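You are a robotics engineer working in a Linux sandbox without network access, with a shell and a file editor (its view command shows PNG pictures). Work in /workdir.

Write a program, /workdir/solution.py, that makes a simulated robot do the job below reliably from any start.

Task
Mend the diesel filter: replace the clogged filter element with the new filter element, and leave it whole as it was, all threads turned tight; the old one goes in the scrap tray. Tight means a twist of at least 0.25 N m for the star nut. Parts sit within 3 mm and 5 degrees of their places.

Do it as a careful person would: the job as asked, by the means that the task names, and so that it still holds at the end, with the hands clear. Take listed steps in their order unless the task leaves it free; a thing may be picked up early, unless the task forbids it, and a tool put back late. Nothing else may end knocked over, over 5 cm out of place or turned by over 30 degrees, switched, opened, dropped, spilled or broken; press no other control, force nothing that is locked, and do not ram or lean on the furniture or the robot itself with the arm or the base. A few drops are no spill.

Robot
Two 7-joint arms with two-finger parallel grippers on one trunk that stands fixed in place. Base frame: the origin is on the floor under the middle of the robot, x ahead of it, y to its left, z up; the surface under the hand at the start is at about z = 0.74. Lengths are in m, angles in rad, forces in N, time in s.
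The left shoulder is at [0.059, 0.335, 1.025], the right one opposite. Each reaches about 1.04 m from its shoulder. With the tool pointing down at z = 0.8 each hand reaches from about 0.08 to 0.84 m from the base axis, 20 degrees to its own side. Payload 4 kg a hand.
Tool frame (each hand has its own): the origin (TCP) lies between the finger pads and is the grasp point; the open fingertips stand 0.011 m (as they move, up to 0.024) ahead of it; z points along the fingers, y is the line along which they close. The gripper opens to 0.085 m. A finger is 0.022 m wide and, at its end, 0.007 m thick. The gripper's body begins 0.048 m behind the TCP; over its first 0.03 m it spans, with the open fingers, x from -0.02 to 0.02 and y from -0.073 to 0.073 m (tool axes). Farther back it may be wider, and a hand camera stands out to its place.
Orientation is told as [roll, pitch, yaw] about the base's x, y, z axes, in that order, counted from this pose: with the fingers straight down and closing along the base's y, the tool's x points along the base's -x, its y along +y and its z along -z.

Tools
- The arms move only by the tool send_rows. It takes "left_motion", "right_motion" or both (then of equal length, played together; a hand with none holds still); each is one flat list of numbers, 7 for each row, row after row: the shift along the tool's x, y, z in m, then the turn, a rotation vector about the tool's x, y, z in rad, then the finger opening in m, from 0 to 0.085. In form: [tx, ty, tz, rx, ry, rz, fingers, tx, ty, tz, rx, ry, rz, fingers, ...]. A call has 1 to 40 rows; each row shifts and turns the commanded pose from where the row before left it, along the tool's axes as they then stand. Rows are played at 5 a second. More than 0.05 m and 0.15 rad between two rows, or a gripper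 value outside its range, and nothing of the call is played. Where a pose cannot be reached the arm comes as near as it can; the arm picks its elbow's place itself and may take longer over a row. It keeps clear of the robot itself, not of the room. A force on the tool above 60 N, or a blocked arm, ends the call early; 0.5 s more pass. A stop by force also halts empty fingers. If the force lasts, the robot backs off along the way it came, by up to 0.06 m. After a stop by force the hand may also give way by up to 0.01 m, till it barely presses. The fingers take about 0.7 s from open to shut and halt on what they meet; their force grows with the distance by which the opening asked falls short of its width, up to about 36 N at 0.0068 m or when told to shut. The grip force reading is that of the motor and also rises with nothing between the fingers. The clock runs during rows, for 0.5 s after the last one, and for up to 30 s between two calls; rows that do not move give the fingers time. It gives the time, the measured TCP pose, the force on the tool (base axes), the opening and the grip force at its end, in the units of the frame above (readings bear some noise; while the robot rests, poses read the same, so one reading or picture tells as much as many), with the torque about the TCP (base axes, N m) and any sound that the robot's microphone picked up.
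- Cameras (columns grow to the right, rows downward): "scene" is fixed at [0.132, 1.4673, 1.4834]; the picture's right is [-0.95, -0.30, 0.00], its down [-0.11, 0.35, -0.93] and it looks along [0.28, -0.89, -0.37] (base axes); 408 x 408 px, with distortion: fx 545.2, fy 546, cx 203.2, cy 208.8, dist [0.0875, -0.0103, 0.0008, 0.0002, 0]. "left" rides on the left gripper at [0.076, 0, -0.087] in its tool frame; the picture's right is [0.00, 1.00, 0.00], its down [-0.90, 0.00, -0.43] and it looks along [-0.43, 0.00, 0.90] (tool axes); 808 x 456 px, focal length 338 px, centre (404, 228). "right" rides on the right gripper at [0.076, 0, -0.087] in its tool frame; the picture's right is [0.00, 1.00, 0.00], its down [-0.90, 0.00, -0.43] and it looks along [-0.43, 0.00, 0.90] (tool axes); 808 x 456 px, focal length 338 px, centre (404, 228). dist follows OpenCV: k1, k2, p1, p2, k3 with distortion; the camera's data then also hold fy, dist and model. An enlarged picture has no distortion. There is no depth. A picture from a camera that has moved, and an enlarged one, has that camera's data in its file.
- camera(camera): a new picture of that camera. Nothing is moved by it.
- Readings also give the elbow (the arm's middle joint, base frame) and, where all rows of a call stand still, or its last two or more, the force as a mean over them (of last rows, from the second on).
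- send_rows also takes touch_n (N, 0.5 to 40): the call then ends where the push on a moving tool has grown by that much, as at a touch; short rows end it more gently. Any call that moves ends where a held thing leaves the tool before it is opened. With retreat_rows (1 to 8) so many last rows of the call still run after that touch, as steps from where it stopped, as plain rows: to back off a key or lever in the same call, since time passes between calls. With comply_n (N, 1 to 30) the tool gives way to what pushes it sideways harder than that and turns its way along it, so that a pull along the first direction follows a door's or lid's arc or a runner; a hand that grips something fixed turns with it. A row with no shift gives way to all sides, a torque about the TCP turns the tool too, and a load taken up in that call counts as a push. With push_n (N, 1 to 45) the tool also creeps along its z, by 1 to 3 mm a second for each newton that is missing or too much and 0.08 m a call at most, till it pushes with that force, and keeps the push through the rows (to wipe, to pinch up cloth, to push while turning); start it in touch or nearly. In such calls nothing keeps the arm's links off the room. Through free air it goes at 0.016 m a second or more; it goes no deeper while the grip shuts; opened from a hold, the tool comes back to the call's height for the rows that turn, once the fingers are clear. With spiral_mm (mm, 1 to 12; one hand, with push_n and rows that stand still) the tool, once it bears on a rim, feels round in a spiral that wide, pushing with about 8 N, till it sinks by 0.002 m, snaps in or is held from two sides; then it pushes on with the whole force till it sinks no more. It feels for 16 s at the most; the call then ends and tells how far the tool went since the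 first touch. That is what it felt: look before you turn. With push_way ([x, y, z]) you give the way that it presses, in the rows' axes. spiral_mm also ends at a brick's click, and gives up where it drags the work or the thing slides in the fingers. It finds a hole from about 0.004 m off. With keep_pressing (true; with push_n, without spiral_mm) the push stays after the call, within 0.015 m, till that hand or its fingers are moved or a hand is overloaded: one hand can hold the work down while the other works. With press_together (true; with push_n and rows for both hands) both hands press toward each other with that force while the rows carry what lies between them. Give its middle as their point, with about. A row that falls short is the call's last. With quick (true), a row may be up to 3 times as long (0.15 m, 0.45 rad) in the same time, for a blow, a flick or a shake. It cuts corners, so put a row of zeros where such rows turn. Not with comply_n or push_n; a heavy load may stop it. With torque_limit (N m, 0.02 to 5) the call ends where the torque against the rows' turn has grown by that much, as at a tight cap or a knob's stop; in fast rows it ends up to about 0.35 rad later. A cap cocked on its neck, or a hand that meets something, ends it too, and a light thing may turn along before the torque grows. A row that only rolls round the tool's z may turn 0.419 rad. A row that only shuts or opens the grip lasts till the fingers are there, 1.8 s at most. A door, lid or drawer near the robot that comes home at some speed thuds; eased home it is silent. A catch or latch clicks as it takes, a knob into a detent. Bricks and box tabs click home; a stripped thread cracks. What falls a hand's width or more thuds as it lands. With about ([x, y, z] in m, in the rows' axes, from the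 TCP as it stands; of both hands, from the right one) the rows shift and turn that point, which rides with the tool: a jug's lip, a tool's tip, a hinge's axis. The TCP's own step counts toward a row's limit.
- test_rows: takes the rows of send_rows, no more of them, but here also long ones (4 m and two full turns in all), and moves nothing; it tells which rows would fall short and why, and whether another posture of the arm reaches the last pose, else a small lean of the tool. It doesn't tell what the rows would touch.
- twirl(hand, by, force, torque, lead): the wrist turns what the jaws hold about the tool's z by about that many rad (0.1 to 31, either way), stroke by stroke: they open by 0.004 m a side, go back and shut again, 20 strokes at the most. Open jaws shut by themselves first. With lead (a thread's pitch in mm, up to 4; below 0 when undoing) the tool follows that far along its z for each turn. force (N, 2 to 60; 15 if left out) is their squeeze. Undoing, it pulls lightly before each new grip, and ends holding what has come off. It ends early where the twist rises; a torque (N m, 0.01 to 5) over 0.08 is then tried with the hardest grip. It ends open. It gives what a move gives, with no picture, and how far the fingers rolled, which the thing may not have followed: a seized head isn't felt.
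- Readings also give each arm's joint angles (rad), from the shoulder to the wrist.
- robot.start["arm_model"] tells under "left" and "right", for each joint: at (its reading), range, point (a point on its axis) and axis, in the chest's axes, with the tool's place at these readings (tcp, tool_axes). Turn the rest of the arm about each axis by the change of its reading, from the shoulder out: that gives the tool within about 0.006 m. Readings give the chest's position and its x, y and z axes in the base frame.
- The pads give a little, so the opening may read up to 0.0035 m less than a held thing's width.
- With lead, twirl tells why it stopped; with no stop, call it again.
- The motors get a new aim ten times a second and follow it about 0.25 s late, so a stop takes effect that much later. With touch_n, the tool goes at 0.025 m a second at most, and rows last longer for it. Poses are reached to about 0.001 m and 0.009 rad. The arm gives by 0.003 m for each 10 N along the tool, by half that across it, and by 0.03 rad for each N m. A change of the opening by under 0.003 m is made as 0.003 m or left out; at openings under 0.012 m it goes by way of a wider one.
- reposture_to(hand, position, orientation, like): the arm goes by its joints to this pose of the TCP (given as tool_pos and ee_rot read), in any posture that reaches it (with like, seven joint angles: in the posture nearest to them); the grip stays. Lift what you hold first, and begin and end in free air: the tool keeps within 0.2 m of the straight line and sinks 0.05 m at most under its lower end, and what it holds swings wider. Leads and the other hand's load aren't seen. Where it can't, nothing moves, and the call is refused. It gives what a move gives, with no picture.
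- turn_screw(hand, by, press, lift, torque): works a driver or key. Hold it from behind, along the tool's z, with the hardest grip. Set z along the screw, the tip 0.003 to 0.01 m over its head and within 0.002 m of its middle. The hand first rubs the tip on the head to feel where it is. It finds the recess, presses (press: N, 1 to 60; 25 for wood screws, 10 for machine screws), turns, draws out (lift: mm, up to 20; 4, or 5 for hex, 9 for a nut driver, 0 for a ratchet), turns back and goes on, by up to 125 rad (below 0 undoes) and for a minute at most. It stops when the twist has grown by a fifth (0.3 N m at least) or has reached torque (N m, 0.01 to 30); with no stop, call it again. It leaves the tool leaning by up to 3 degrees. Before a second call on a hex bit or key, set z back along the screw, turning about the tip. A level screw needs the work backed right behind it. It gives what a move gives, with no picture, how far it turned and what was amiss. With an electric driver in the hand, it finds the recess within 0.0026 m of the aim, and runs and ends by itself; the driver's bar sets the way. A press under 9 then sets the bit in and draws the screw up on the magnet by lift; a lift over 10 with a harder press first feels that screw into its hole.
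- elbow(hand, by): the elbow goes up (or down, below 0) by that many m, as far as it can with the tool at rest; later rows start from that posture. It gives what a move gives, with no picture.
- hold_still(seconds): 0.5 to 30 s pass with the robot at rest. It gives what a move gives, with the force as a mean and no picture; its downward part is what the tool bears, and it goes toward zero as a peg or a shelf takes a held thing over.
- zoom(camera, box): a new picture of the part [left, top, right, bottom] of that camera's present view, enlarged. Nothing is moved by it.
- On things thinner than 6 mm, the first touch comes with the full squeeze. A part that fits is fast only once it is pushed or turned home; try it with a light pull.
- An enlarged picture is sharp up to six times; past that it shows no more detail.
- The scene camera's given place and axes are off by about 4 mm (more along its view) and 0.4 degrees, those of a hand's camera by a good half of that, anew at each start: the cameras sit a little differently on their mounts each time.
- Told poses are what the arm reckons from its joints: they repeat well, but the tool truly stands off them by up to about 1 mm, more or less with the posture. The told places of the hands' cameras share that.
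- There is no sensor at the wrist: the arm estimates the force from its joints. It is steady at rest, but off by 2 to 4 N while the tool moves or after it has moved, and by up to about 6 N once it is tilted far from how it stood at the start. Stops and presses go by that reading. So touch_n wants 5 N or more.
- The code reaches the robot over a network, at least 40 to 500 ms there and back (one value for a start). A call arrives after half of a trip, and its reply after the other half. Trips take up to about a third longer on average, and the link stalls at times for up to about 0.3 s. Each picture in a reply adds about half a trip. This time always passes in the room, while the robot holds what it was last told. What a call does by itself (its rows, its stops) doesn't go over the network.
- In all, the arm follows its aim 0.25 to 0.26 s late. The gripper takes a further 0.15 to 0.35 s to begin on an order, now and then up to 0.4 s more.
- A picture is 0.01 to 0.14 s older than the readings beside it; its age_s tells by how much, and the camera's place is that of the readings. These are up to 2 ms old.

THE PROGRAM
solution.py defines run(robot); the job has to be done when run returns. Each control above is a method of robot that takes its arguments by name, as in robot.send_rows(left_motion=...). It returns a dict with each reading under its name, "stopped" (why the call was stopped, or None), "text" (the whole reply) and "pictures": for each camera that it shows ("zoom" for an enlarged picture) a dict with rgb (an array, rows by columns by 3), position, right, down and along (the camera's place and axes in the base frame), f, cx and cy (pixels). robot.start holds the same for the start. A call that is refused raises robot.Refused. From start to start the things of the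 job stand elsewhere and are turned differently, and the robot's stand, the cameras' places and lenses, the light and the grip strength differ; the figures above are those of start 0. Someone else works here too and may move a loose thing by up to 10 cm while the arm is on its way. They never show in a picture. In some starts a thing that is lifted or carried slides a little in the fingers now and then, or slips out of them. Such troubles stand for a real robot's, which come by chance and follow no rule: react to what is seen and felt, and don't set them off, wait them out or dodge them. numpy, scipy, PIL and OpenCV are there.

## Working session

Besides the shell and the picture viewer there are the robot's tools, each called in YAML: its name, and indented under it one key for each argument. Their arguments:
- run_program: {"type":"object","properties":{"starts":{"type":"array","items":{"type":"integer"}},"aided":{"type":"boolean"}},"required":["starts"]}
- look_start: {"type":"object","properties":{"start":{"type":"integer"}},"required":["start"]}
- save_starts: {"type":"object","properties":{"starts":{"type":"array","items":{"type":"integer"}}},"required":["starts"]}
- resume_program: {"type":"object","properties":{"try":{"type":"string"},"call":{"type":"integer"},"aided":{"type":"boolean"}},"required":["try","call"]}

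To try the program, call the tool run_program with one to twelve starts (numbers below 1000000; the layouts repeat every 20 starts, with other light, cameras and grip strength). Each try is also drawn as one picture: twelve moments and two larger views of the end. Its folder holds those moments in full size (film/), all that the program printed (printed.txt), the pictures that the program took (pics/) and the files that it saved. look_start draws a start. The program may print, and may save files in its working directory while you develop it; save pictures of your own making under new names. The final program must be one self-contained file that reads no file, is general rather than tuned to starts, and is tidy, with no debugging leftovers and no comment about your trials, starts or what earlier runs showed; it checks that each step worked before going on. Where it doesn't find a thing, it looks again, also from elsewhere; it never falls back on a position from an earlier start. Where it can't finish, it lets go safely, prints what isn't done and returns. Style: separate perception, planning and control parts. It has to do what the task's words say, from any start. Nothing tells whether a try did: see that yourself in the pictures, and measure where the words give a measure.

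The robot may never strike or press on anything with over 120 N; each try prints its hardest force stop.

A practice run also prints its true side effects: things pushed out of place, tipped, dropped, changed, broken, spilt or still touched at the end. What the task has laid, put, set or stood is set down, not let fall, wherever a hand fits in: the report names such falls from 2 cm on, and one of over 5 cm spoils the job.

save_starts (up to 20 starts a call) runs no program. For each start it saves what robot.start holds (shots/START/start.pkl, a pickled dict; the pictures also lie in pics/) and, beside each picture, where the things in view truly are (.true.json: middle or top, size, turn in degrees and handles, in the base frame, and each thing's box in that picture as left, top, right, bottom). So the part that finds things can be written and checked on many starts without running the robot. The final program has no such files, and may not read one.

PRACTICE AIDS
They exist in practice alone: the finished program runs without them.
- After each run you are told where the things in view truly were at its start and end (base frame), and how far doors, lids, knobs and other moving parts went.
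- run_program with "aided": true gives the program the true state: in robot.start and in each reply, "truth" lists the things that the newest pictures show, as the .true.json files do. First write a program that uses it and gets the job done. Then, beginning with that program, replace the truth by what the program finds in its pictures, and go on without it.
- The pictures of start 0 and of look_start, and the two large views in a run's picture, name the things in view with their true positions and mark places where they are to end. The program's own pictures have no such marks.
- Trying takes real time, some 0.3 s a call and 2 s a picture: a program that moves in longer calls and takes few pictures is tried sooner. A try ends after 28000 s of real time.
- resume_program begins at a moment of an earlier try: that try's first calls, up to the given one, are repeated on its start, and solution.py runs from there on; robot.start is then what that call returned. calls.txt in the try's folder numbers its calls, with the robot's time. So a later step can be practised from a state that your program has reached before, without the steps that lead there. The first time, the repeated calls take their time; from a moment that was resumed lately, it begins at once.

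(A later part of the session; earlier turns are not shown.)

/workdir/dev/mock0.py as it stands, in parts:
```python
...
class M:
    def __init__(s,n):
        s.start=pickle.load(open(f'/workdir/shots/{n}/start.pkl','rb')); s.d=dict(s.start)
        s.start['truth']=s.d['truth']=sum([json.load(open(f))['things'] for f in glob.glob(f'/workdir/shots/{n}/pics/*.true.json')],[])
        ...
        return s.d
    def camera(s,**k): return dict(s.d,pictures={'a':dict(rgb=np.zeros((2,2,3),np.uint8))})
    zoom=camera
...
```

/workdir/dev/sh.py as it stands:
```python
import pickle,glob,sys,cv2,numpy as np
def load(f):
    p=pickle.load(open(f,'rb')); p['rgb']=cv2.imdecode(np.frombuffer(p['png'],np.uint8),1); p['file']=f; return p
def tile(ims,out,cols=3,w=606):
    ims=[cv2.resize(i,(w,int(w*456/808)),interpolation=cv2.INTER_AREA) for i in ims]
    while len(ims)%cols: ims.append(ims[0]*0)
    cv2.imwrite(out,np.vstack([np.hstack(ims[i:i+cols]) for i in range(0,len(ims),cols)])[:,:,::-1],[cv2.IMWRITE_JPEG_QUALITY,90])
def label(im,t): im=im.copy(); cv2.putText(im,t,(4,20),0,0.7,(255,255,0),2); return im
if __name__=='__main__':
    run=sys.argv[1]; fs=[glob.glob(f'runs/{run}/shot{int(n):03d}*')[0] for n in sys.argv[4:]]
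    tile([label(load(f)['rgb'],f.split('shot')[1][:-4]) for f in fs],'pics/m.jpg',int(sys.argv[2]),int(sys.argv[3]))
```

View /workdir/pics/m.jpg

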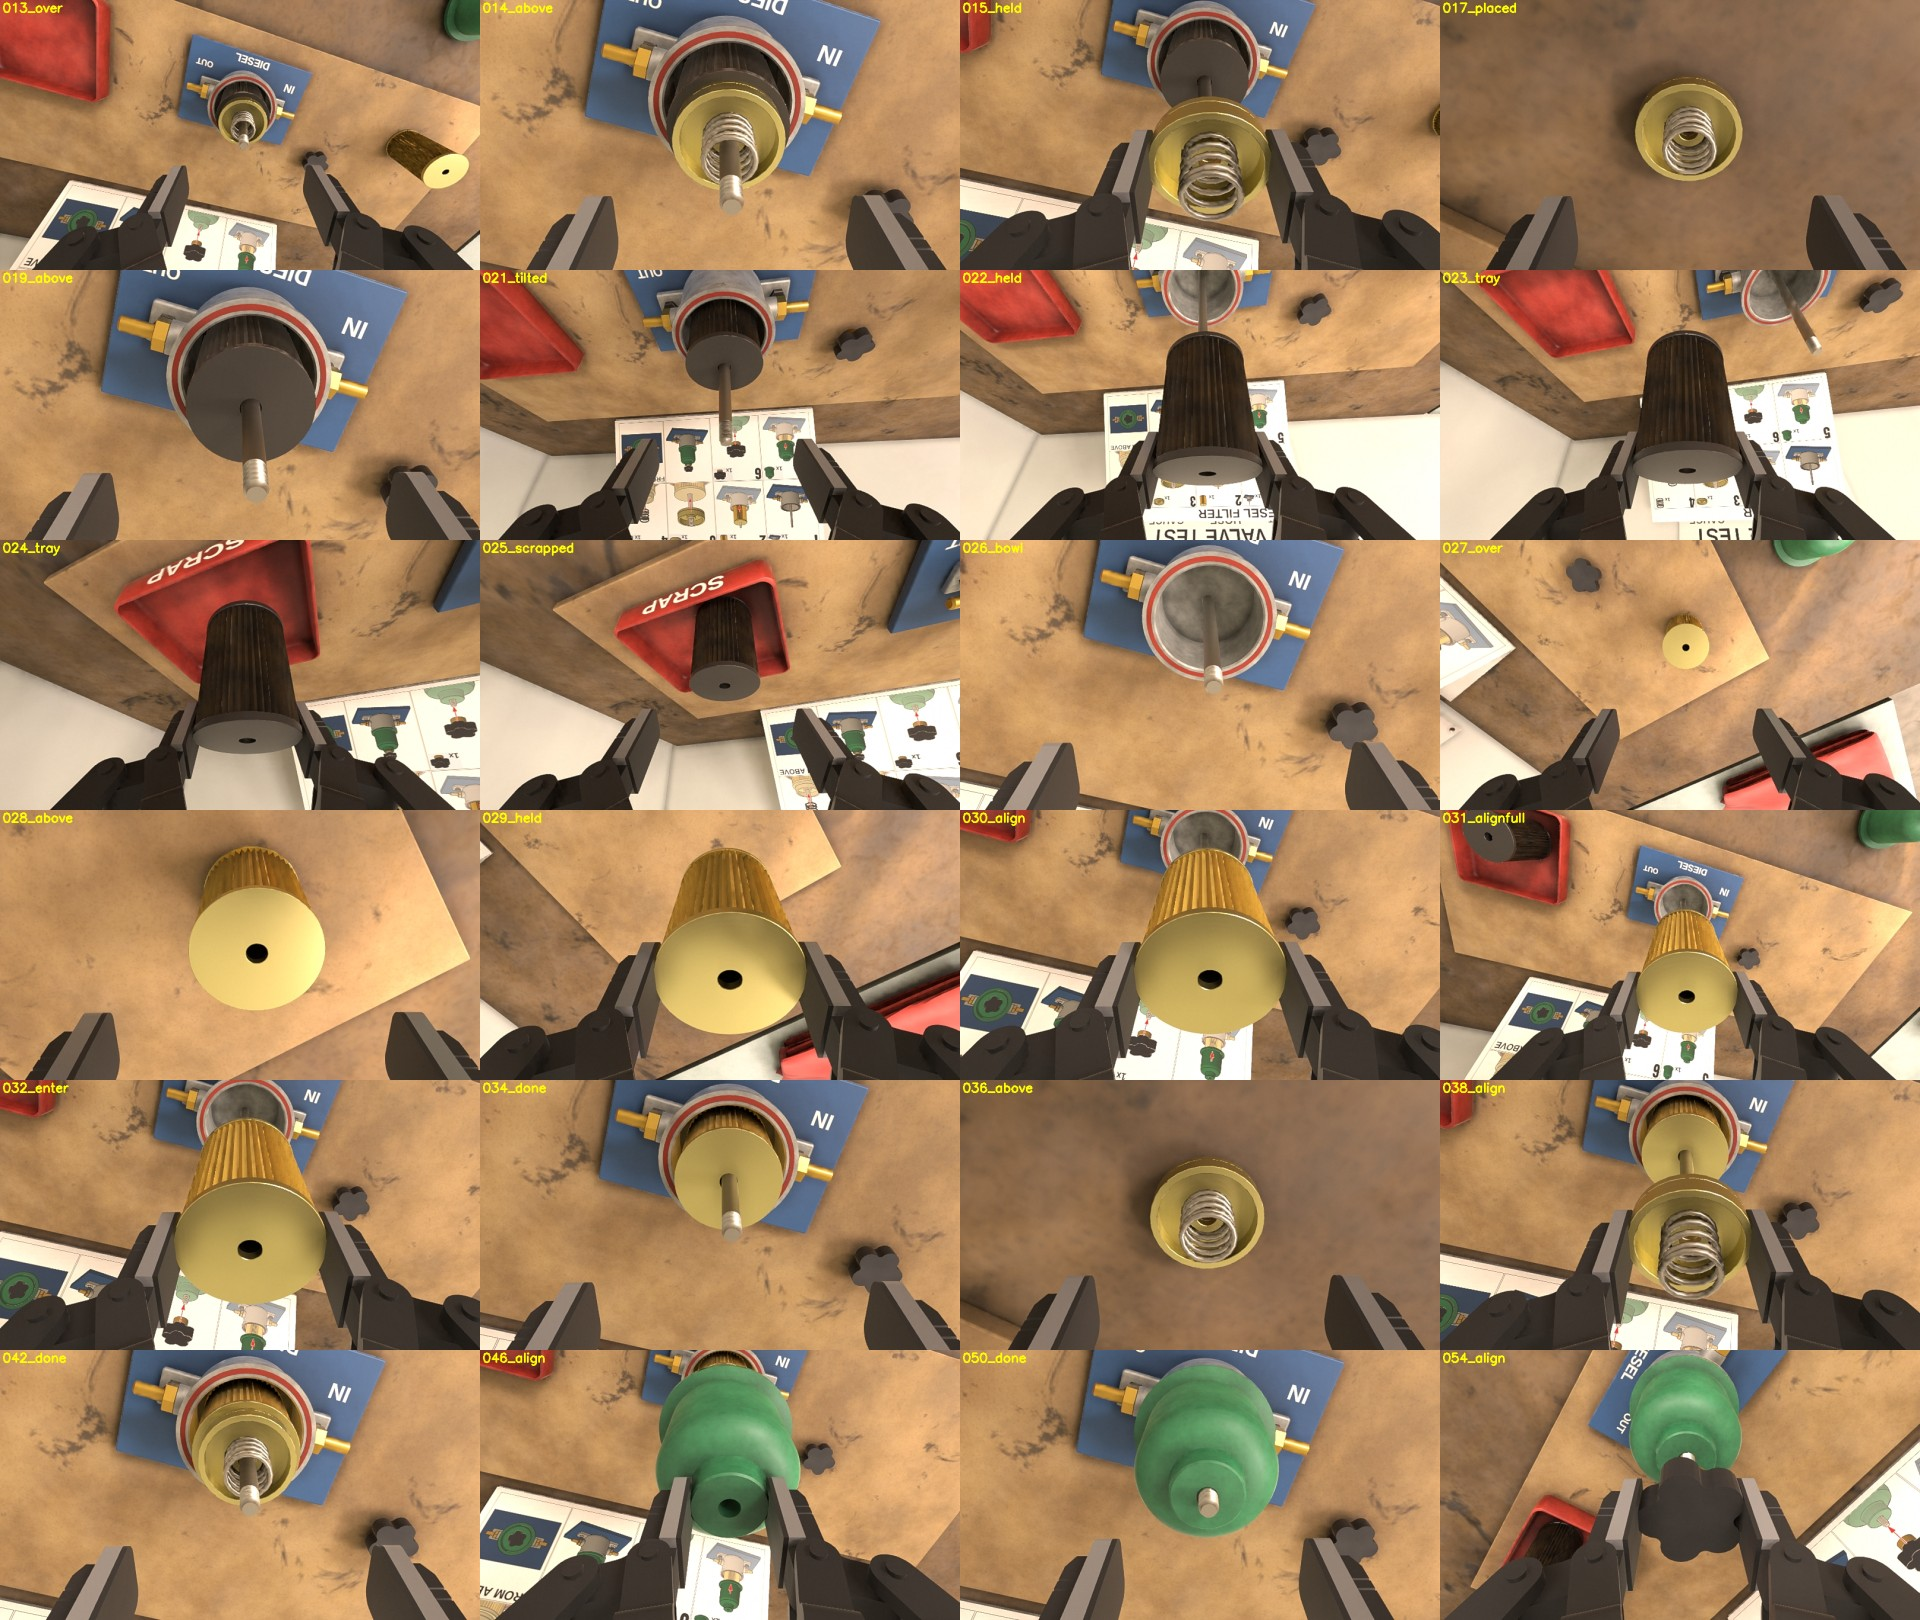

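```bash
cd /workdir; cat > dev/starts.py <<'E'
import sys,pickle,cv2,numpy as np
cam=sys.argv[1]; ns=[int(a) for a in sys.argv[4:]]; cols=int(sys.argv[2]); w=int(sys.argv[3])
ims=[]
for n in ns:
    im=pickle.load(open(f'shots/{n}/start.pkl','rb'))['pictures'][cam]['rgb'].copy()
    cv2.putText(im,str(n),(4,24),0,0.9,(255,255,0),2)
    ims.append(cv2.resize(im,(w,int(w*im.shape[0]/im.shape[1])),interpolation=cv2.INTER_AREA))
while len(ims)%cols: ims.append(ims[0]*0)
cv2.imwrite('pics/m.jpg',np.vstack([np.hstack(ims[i:i+cols]) for i in range(0,len(ims),cols)])[:,:,::-1],[1,90])
E
python dev/starts.py scene 5 380 $(seq 0 19); cp pics/m.jpg pics/m2.jpg;  python dev/starts.py left 4 470 $(seq 0 19)
python - <<'E'
import pickle,json,glob
names={}
for n in range(20):
    s=pickle.load(open(f'shots/{n}/start.pkl','rb'))
    T={}
    for f in glob.glob(f'shots/{n}/pics/*.true.json'):
        for t in json.load(open(f))['things']: T[t['name']]=t
    print(n,s['left_tool_pos'],s['left_ee_rot'][2],s['left_joint angles'][-1],s['right_tool_pos'],T['filter dome']['centre'][:2],T['new filter element']['centre'][:2],[k for k in T if k not in ('new filter element','filter dome','star nut','filter scrap','diesel filter bowl','filter job board')])
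E
```

```text
0 [0.4699, 0.2732, 1.0908] 0.0 2.901 [0.3559, -0.1219, 1.1914] [0.585, 0.07] [0.512, 0.211] []
1 [0.3498, 0.138, 1.1748] 0.002 2.553 [0.3387, -0.1632, 1.1826] [0.535, 0.02] [0.476, 0.278] []
2 [0.4051, 0.2172, 1.1545] -0.002 2.768 [0.4183, -0.1912, 1.0846] [0.535, 0.02] [0.466, 0.283] ['scrap tray']
3 [0.3553, 0.1234, 1.1734] 0.0 2.522 [0.4184, -0.1908, 1.0898] [0.535, 0.02] [0.45, 0.252] ['scrap tray']
4 [0.3444, 0.1509, 1.1733] 0.0 2.58 [0.4276, -0.1697, 1.1515] [0.635, 0.02] [0.58, 0.223] []
5 [0.4161, 0.1955, 1.1654] 0.0 2.721 [0.3603, -0.1077, 1.1665] [0.535, 0.02] [0.449, 0.24] []
6 [0.4305, 0.161, 1.1332] 0.0 2.576 [0.3526, -0.1325, 1.1793] [0.535, 0.02] [0.494, 0.304] []
7 [0.3684, 0.2747, 1.185] -0.002 2.969 [0.3649, -0.0915, 1.155] [0.635, 0.12] [0.609, 0.276] []
8 [0.3332, 0.1745, 1.1916] 0.0 2.628 [0.3698, -0.0684, 1.1557] [0.535, 0.07] [0.515, 0.293] ['scrap tray']
9 [0.4472, 0.3086, 1.094] -0.003 -2.817 [0.3647, -0.093, 1.1568] [0.585, 0.07] [0.544, 0.329] []
10 [0.4154, 0.1974, 1.1234] 0.0 2.733 [0.4444, -0.1167, 1.0974] [0.585, 0.07] [0.497, 0.217] ['scrap tray']
11 [0.4156, 0.1968, 1.1064] 0.0 2.632 [0.3682, -0.0792, 1.1801] [0.635, 0.07] [0.569, 0.234] []
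12 [0.3491, 0.1408, 1.1581] -0.002 2.531 [0.3517, -0.1342, 1.1933] [0.635, 0.02] [0.64, 0.31] []
13 [0.4414, 0.1275, 1.0841] 0.0 2.485 [0.3872, -0.2489, 1.1539] [0.535, -0.08] [0.501, 0.063] ['scrap tray']
14 [0.4346, 0.1485, 1.1088] 0.0 2.527 [0.4285, -0.1649, 1.1212] [0.585, -0.03] [0.588, 0.256] ['scrap tray']
15 [0.4022, 0.2211, 1.1645] 0.0 2.756 [0.4342, -0.152, 1.1046] [0.535, 0.02] [0.45, 0.202] ['scrap tray']
16 [0.4298, 0.164, 1.115] 0.0 2.581 [0.3372, -0.1667, 1.174] [0.585, 0.02] [0.543, 0.237] []
17 [0.4094, 0.2092, 1.1709] 0.0 2.688 [0.4451, -0.1152, 1.1291] [0.535, 0.07] [0.473, 0.338] ['scrap tray']
18 [0.4211, 0.1845, 1.095] 0.0 2.477 [0.3543, -0.1245, 1.1795] [0.585, 0.07] [0.589, 0.23] []
19 [0.4171, 0.1936, 1.1251] 0.002 2.639 [0.4247, -0.1769, 1.1118] [0.535, 0.02] [0.472, 0.217] ['scrap tray']
```

View /workdir/pics/m2.jpg

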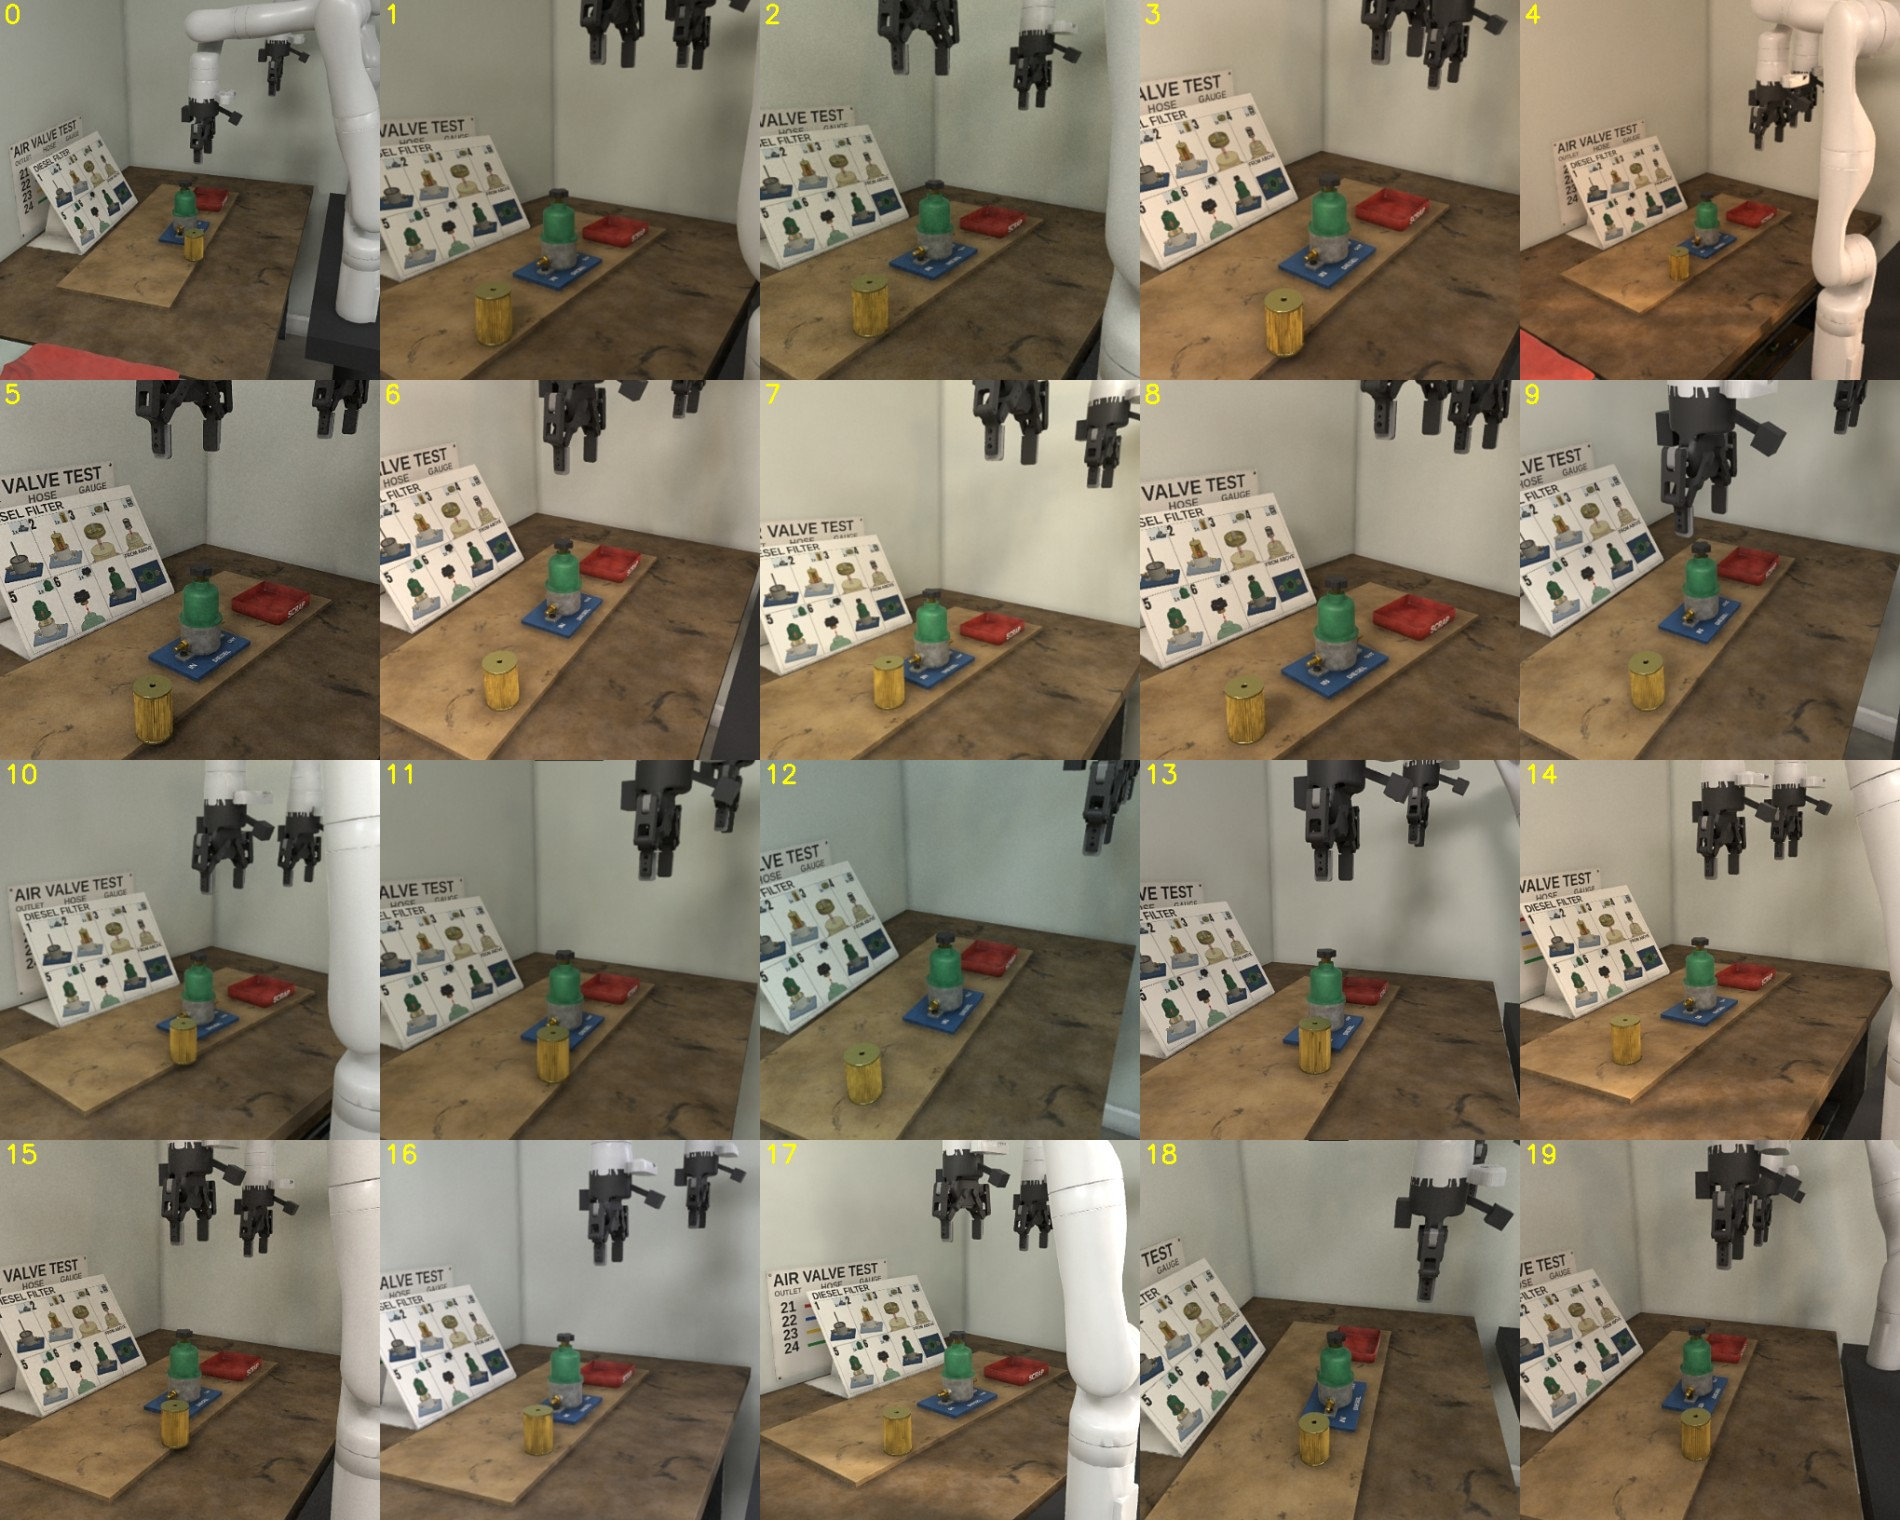

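View /workdir/pics/m.jpg

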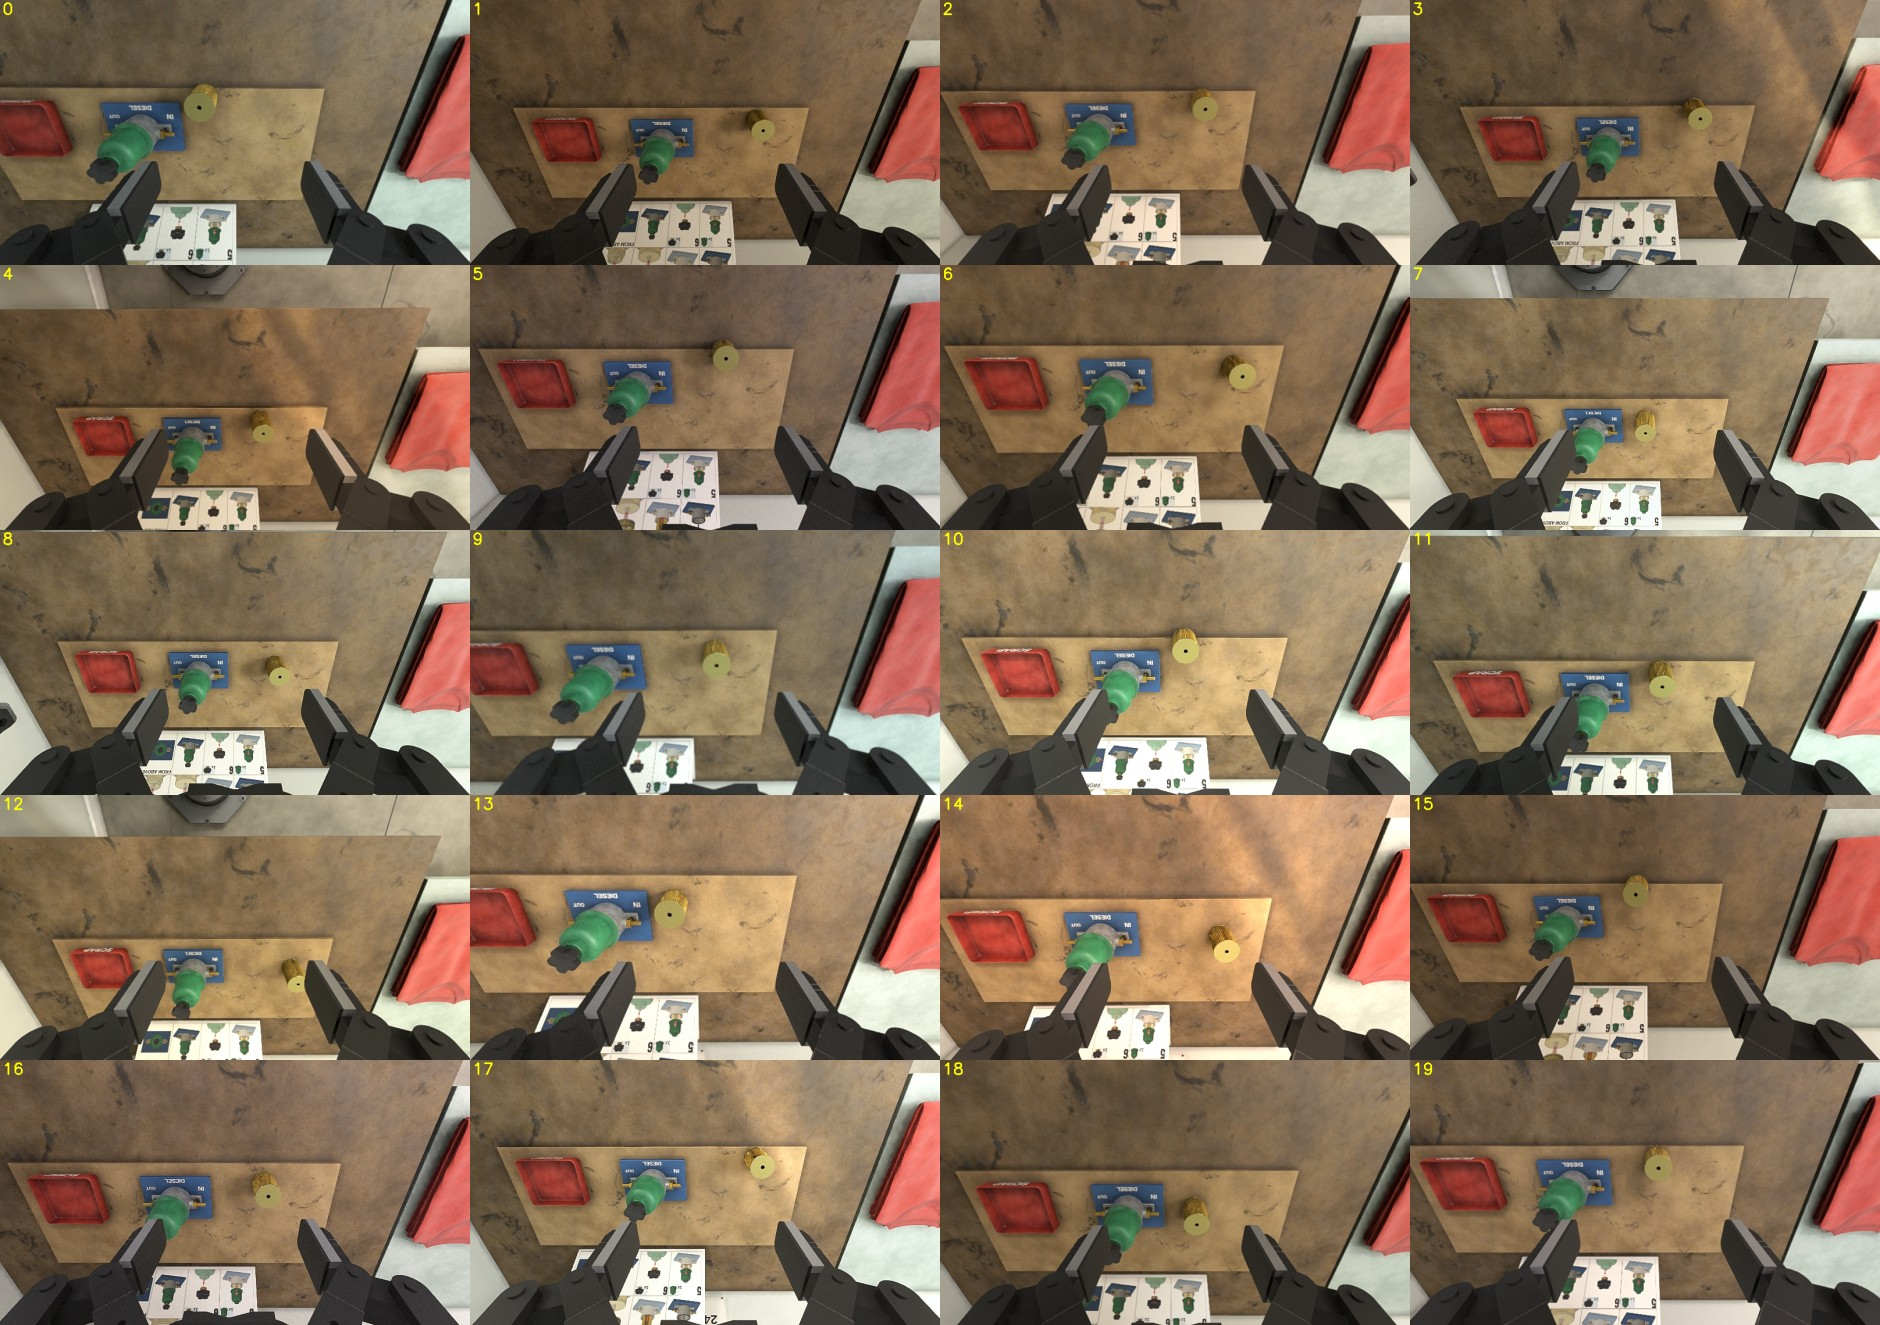

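```bash
cd /workdir; python dev/sh.py 010_start14 2 808 3 12 26 14 17 7
```

```text
(no output)
```

View /workdir/pics/m.jpg

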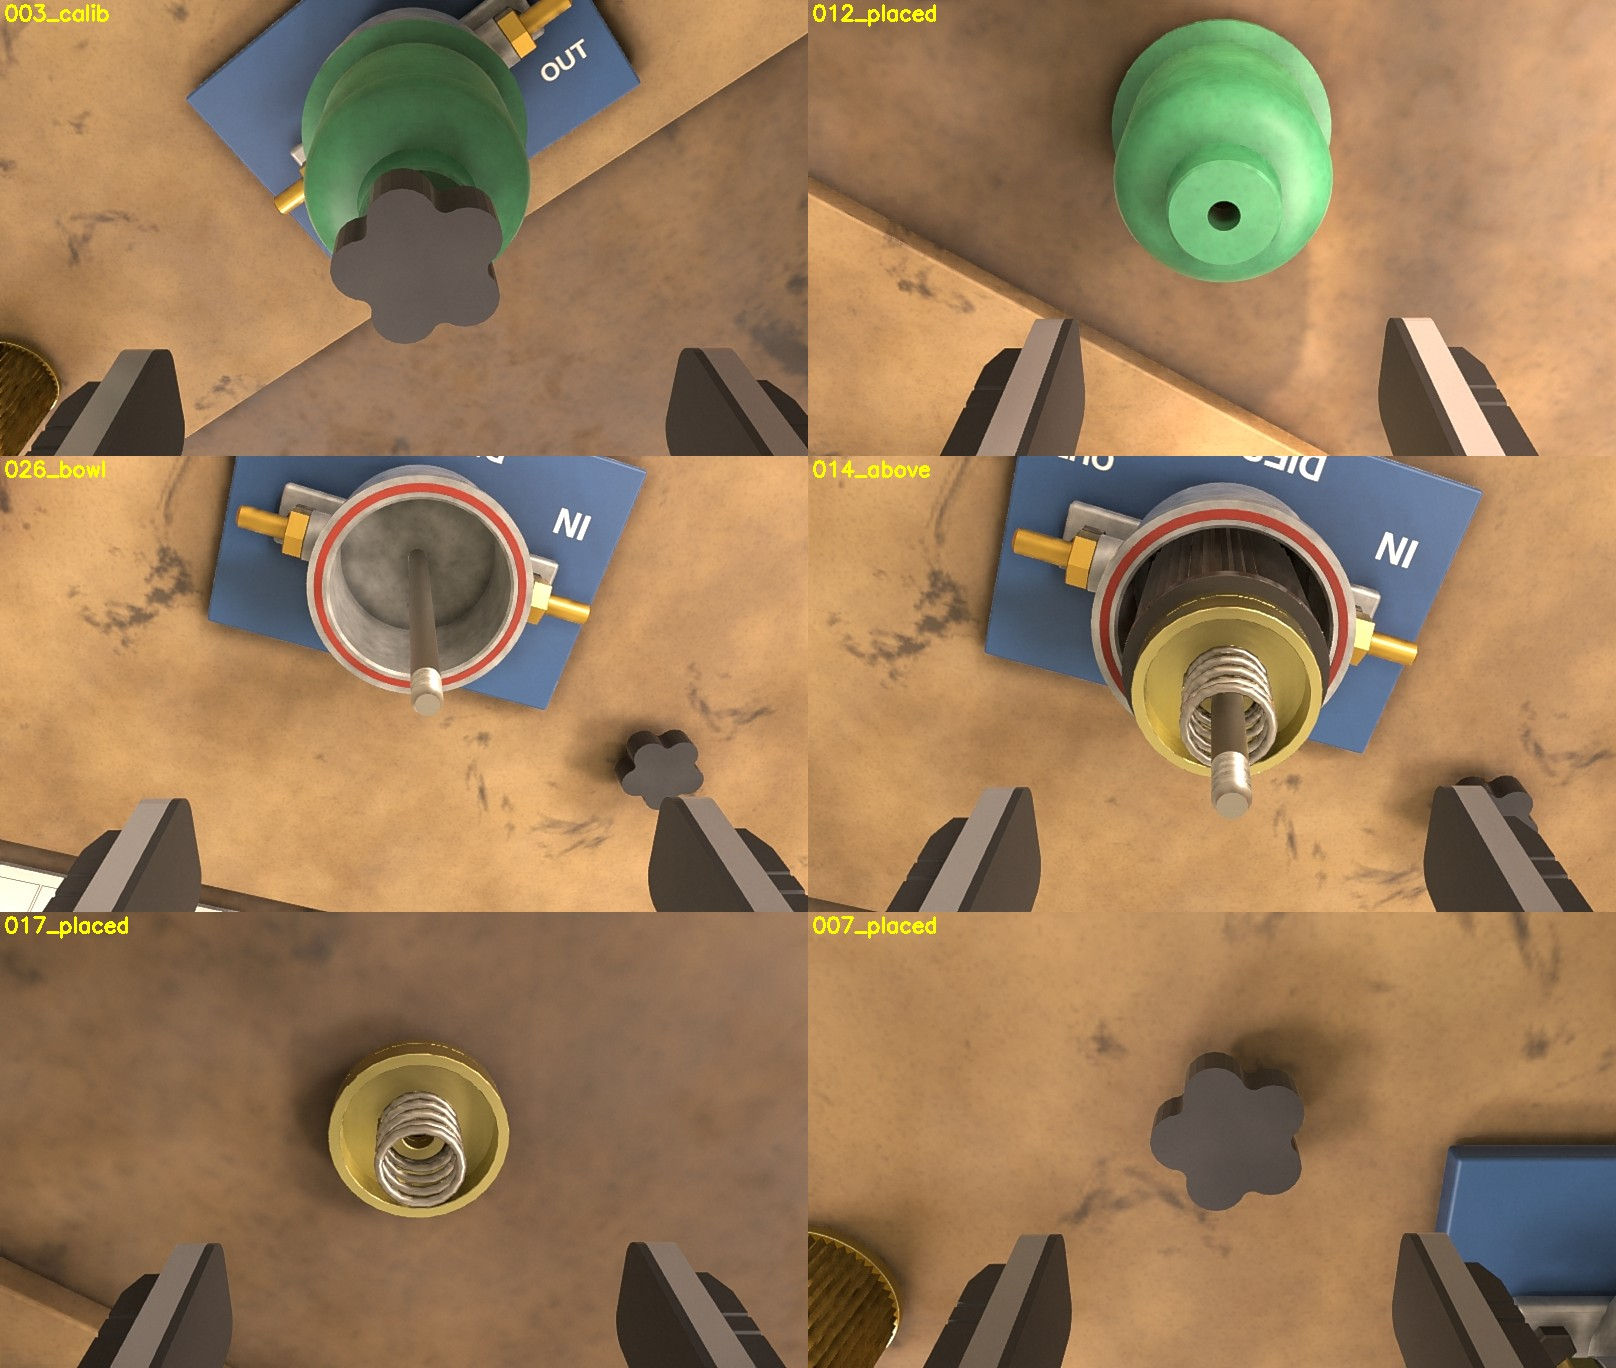

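```bash
cd /workdir; mkdir -p src
cat > dev/rect.py <<'E'
# rectify dev shots on a horizontal plane, to read off sizes
import sys,glob,cv2,numpy as np
sys.path.insert(0,'dev'); from sh import load
def proj(p,P):
    d=P-np.array(p['position']); z=d@np.array(p['along'])
    return np.stack([p['cx']+p['f']*(d@np.array(p['right']))/z,p['cy']+p['f']*(d@np.array(p['down']))/z],-1)
def T(p,n):
    for t in p['truth']:
        if t['name']==n: return t
def get(run,n): return load(glob.glob(f'runs/{run}/shot{n:03d}*')[0])
def rect(p,c,half,res):
    g=np.arange(-half,half+1e-9,res); X,Y=np.meshgrid(g,g)
    uv=proj(p,np.stack([c[0]+X,c[1]+Y,c[2]+0*X],-1)).astype(np.float32)
    return cv2.remap(p['rgb'],uv[...,0],uv[...,1],cv2.INTER_CUBIC)
if __name__=='__main__':
    ims=[]
    for n,name,dz in ((3,'star nut',0),(12,'filter dome',0),(26,'diesel filter bowl',-0.096),(17,'pressure plate',0),(28,'new filter element',0),(26,'diesel filter bowl',0)):
        p=get('010_start14',n); t=T(p,name); c=np.array(t['centre']); c[2]=t['foot_top_z'][1]+dz; print(n,t,p['f'],p['cx'],p['cy'])
        half=.045 if n in (12,26) and not(n==26 and dz==0) else .03
        im=rect(p,c,half,half/250)
        for k in range(-45,46,5):
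            u=int(250+k*.001/half*250); cv2.line(im,(u,245),(u,255 if k%10 else 262),(255,255,255),1); cv2.line(im,(245,u),(255 if k%10 else 262,u),(255,255,255),1)
        ims.append(im)
    cv2.imwrite('pics/m.jpg',np.vstack([np.hstack(ims[:3]),np.hstack(ims[3:])])[:,:,::-1],[1,92])
E
python dev/rect.py
```

```text
3 {'name': 'star nut', 'centre': [0.585, -0.03, 0.918], 'size': [0.04, 0.042, 0.025], 'yaw': -90.0, 'tilt': 0, 'foot_top_z': [0.906, 0.931]} 676.5 404.0 228.0
12 {'name': 'filter dome', 'centre': [0.387, 0.231, 0.782], 'size': [0.082, 0.082, 0.085], 'yaw': -72.0, 'tilt': 0, 'foot_top_z': [0.74, 0.825]} 676.5 404.0 228.0
26 {'name': 'diesel filter bowl', 'centre': [0.585, -0.03, 0.834], 'size': [0.17, 0.12, 0.165], 'yaw': -90.0, 'tilt': 0, 'foot_top_z': [0.752, 0.917]} 676.5 404.0 228.0
17 {'name': 'pressure plate', 'centre': [0.385, -0.049, 0.746], 'size': [0.048, 0.048, 0.013], 'yaw': -72.0, 'tilt': 0, 'foot_top_z': [0.74, 0.753]} 676.5 404.0 228.0
28 {'name': 'new filter element', 'centre': [0.588, 0.256, 0.792], 'size': [0.056, 0.056, 0.08], 'yaw': 107.0, 'tilt': 0, 'foot_top_z': [0.752, 0.832]} 676.5 404.0 228.0
26 {'name': 'diesel filter bowl', 'centre': [0.585, -0.03, 0.834], 'size': [0.17, 0.12, 0.165], 'yaw': -90.0, 'tilt': 0, 'foot_top_z': [0.752, 0.917]} 676.5 404.0 228.0
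```

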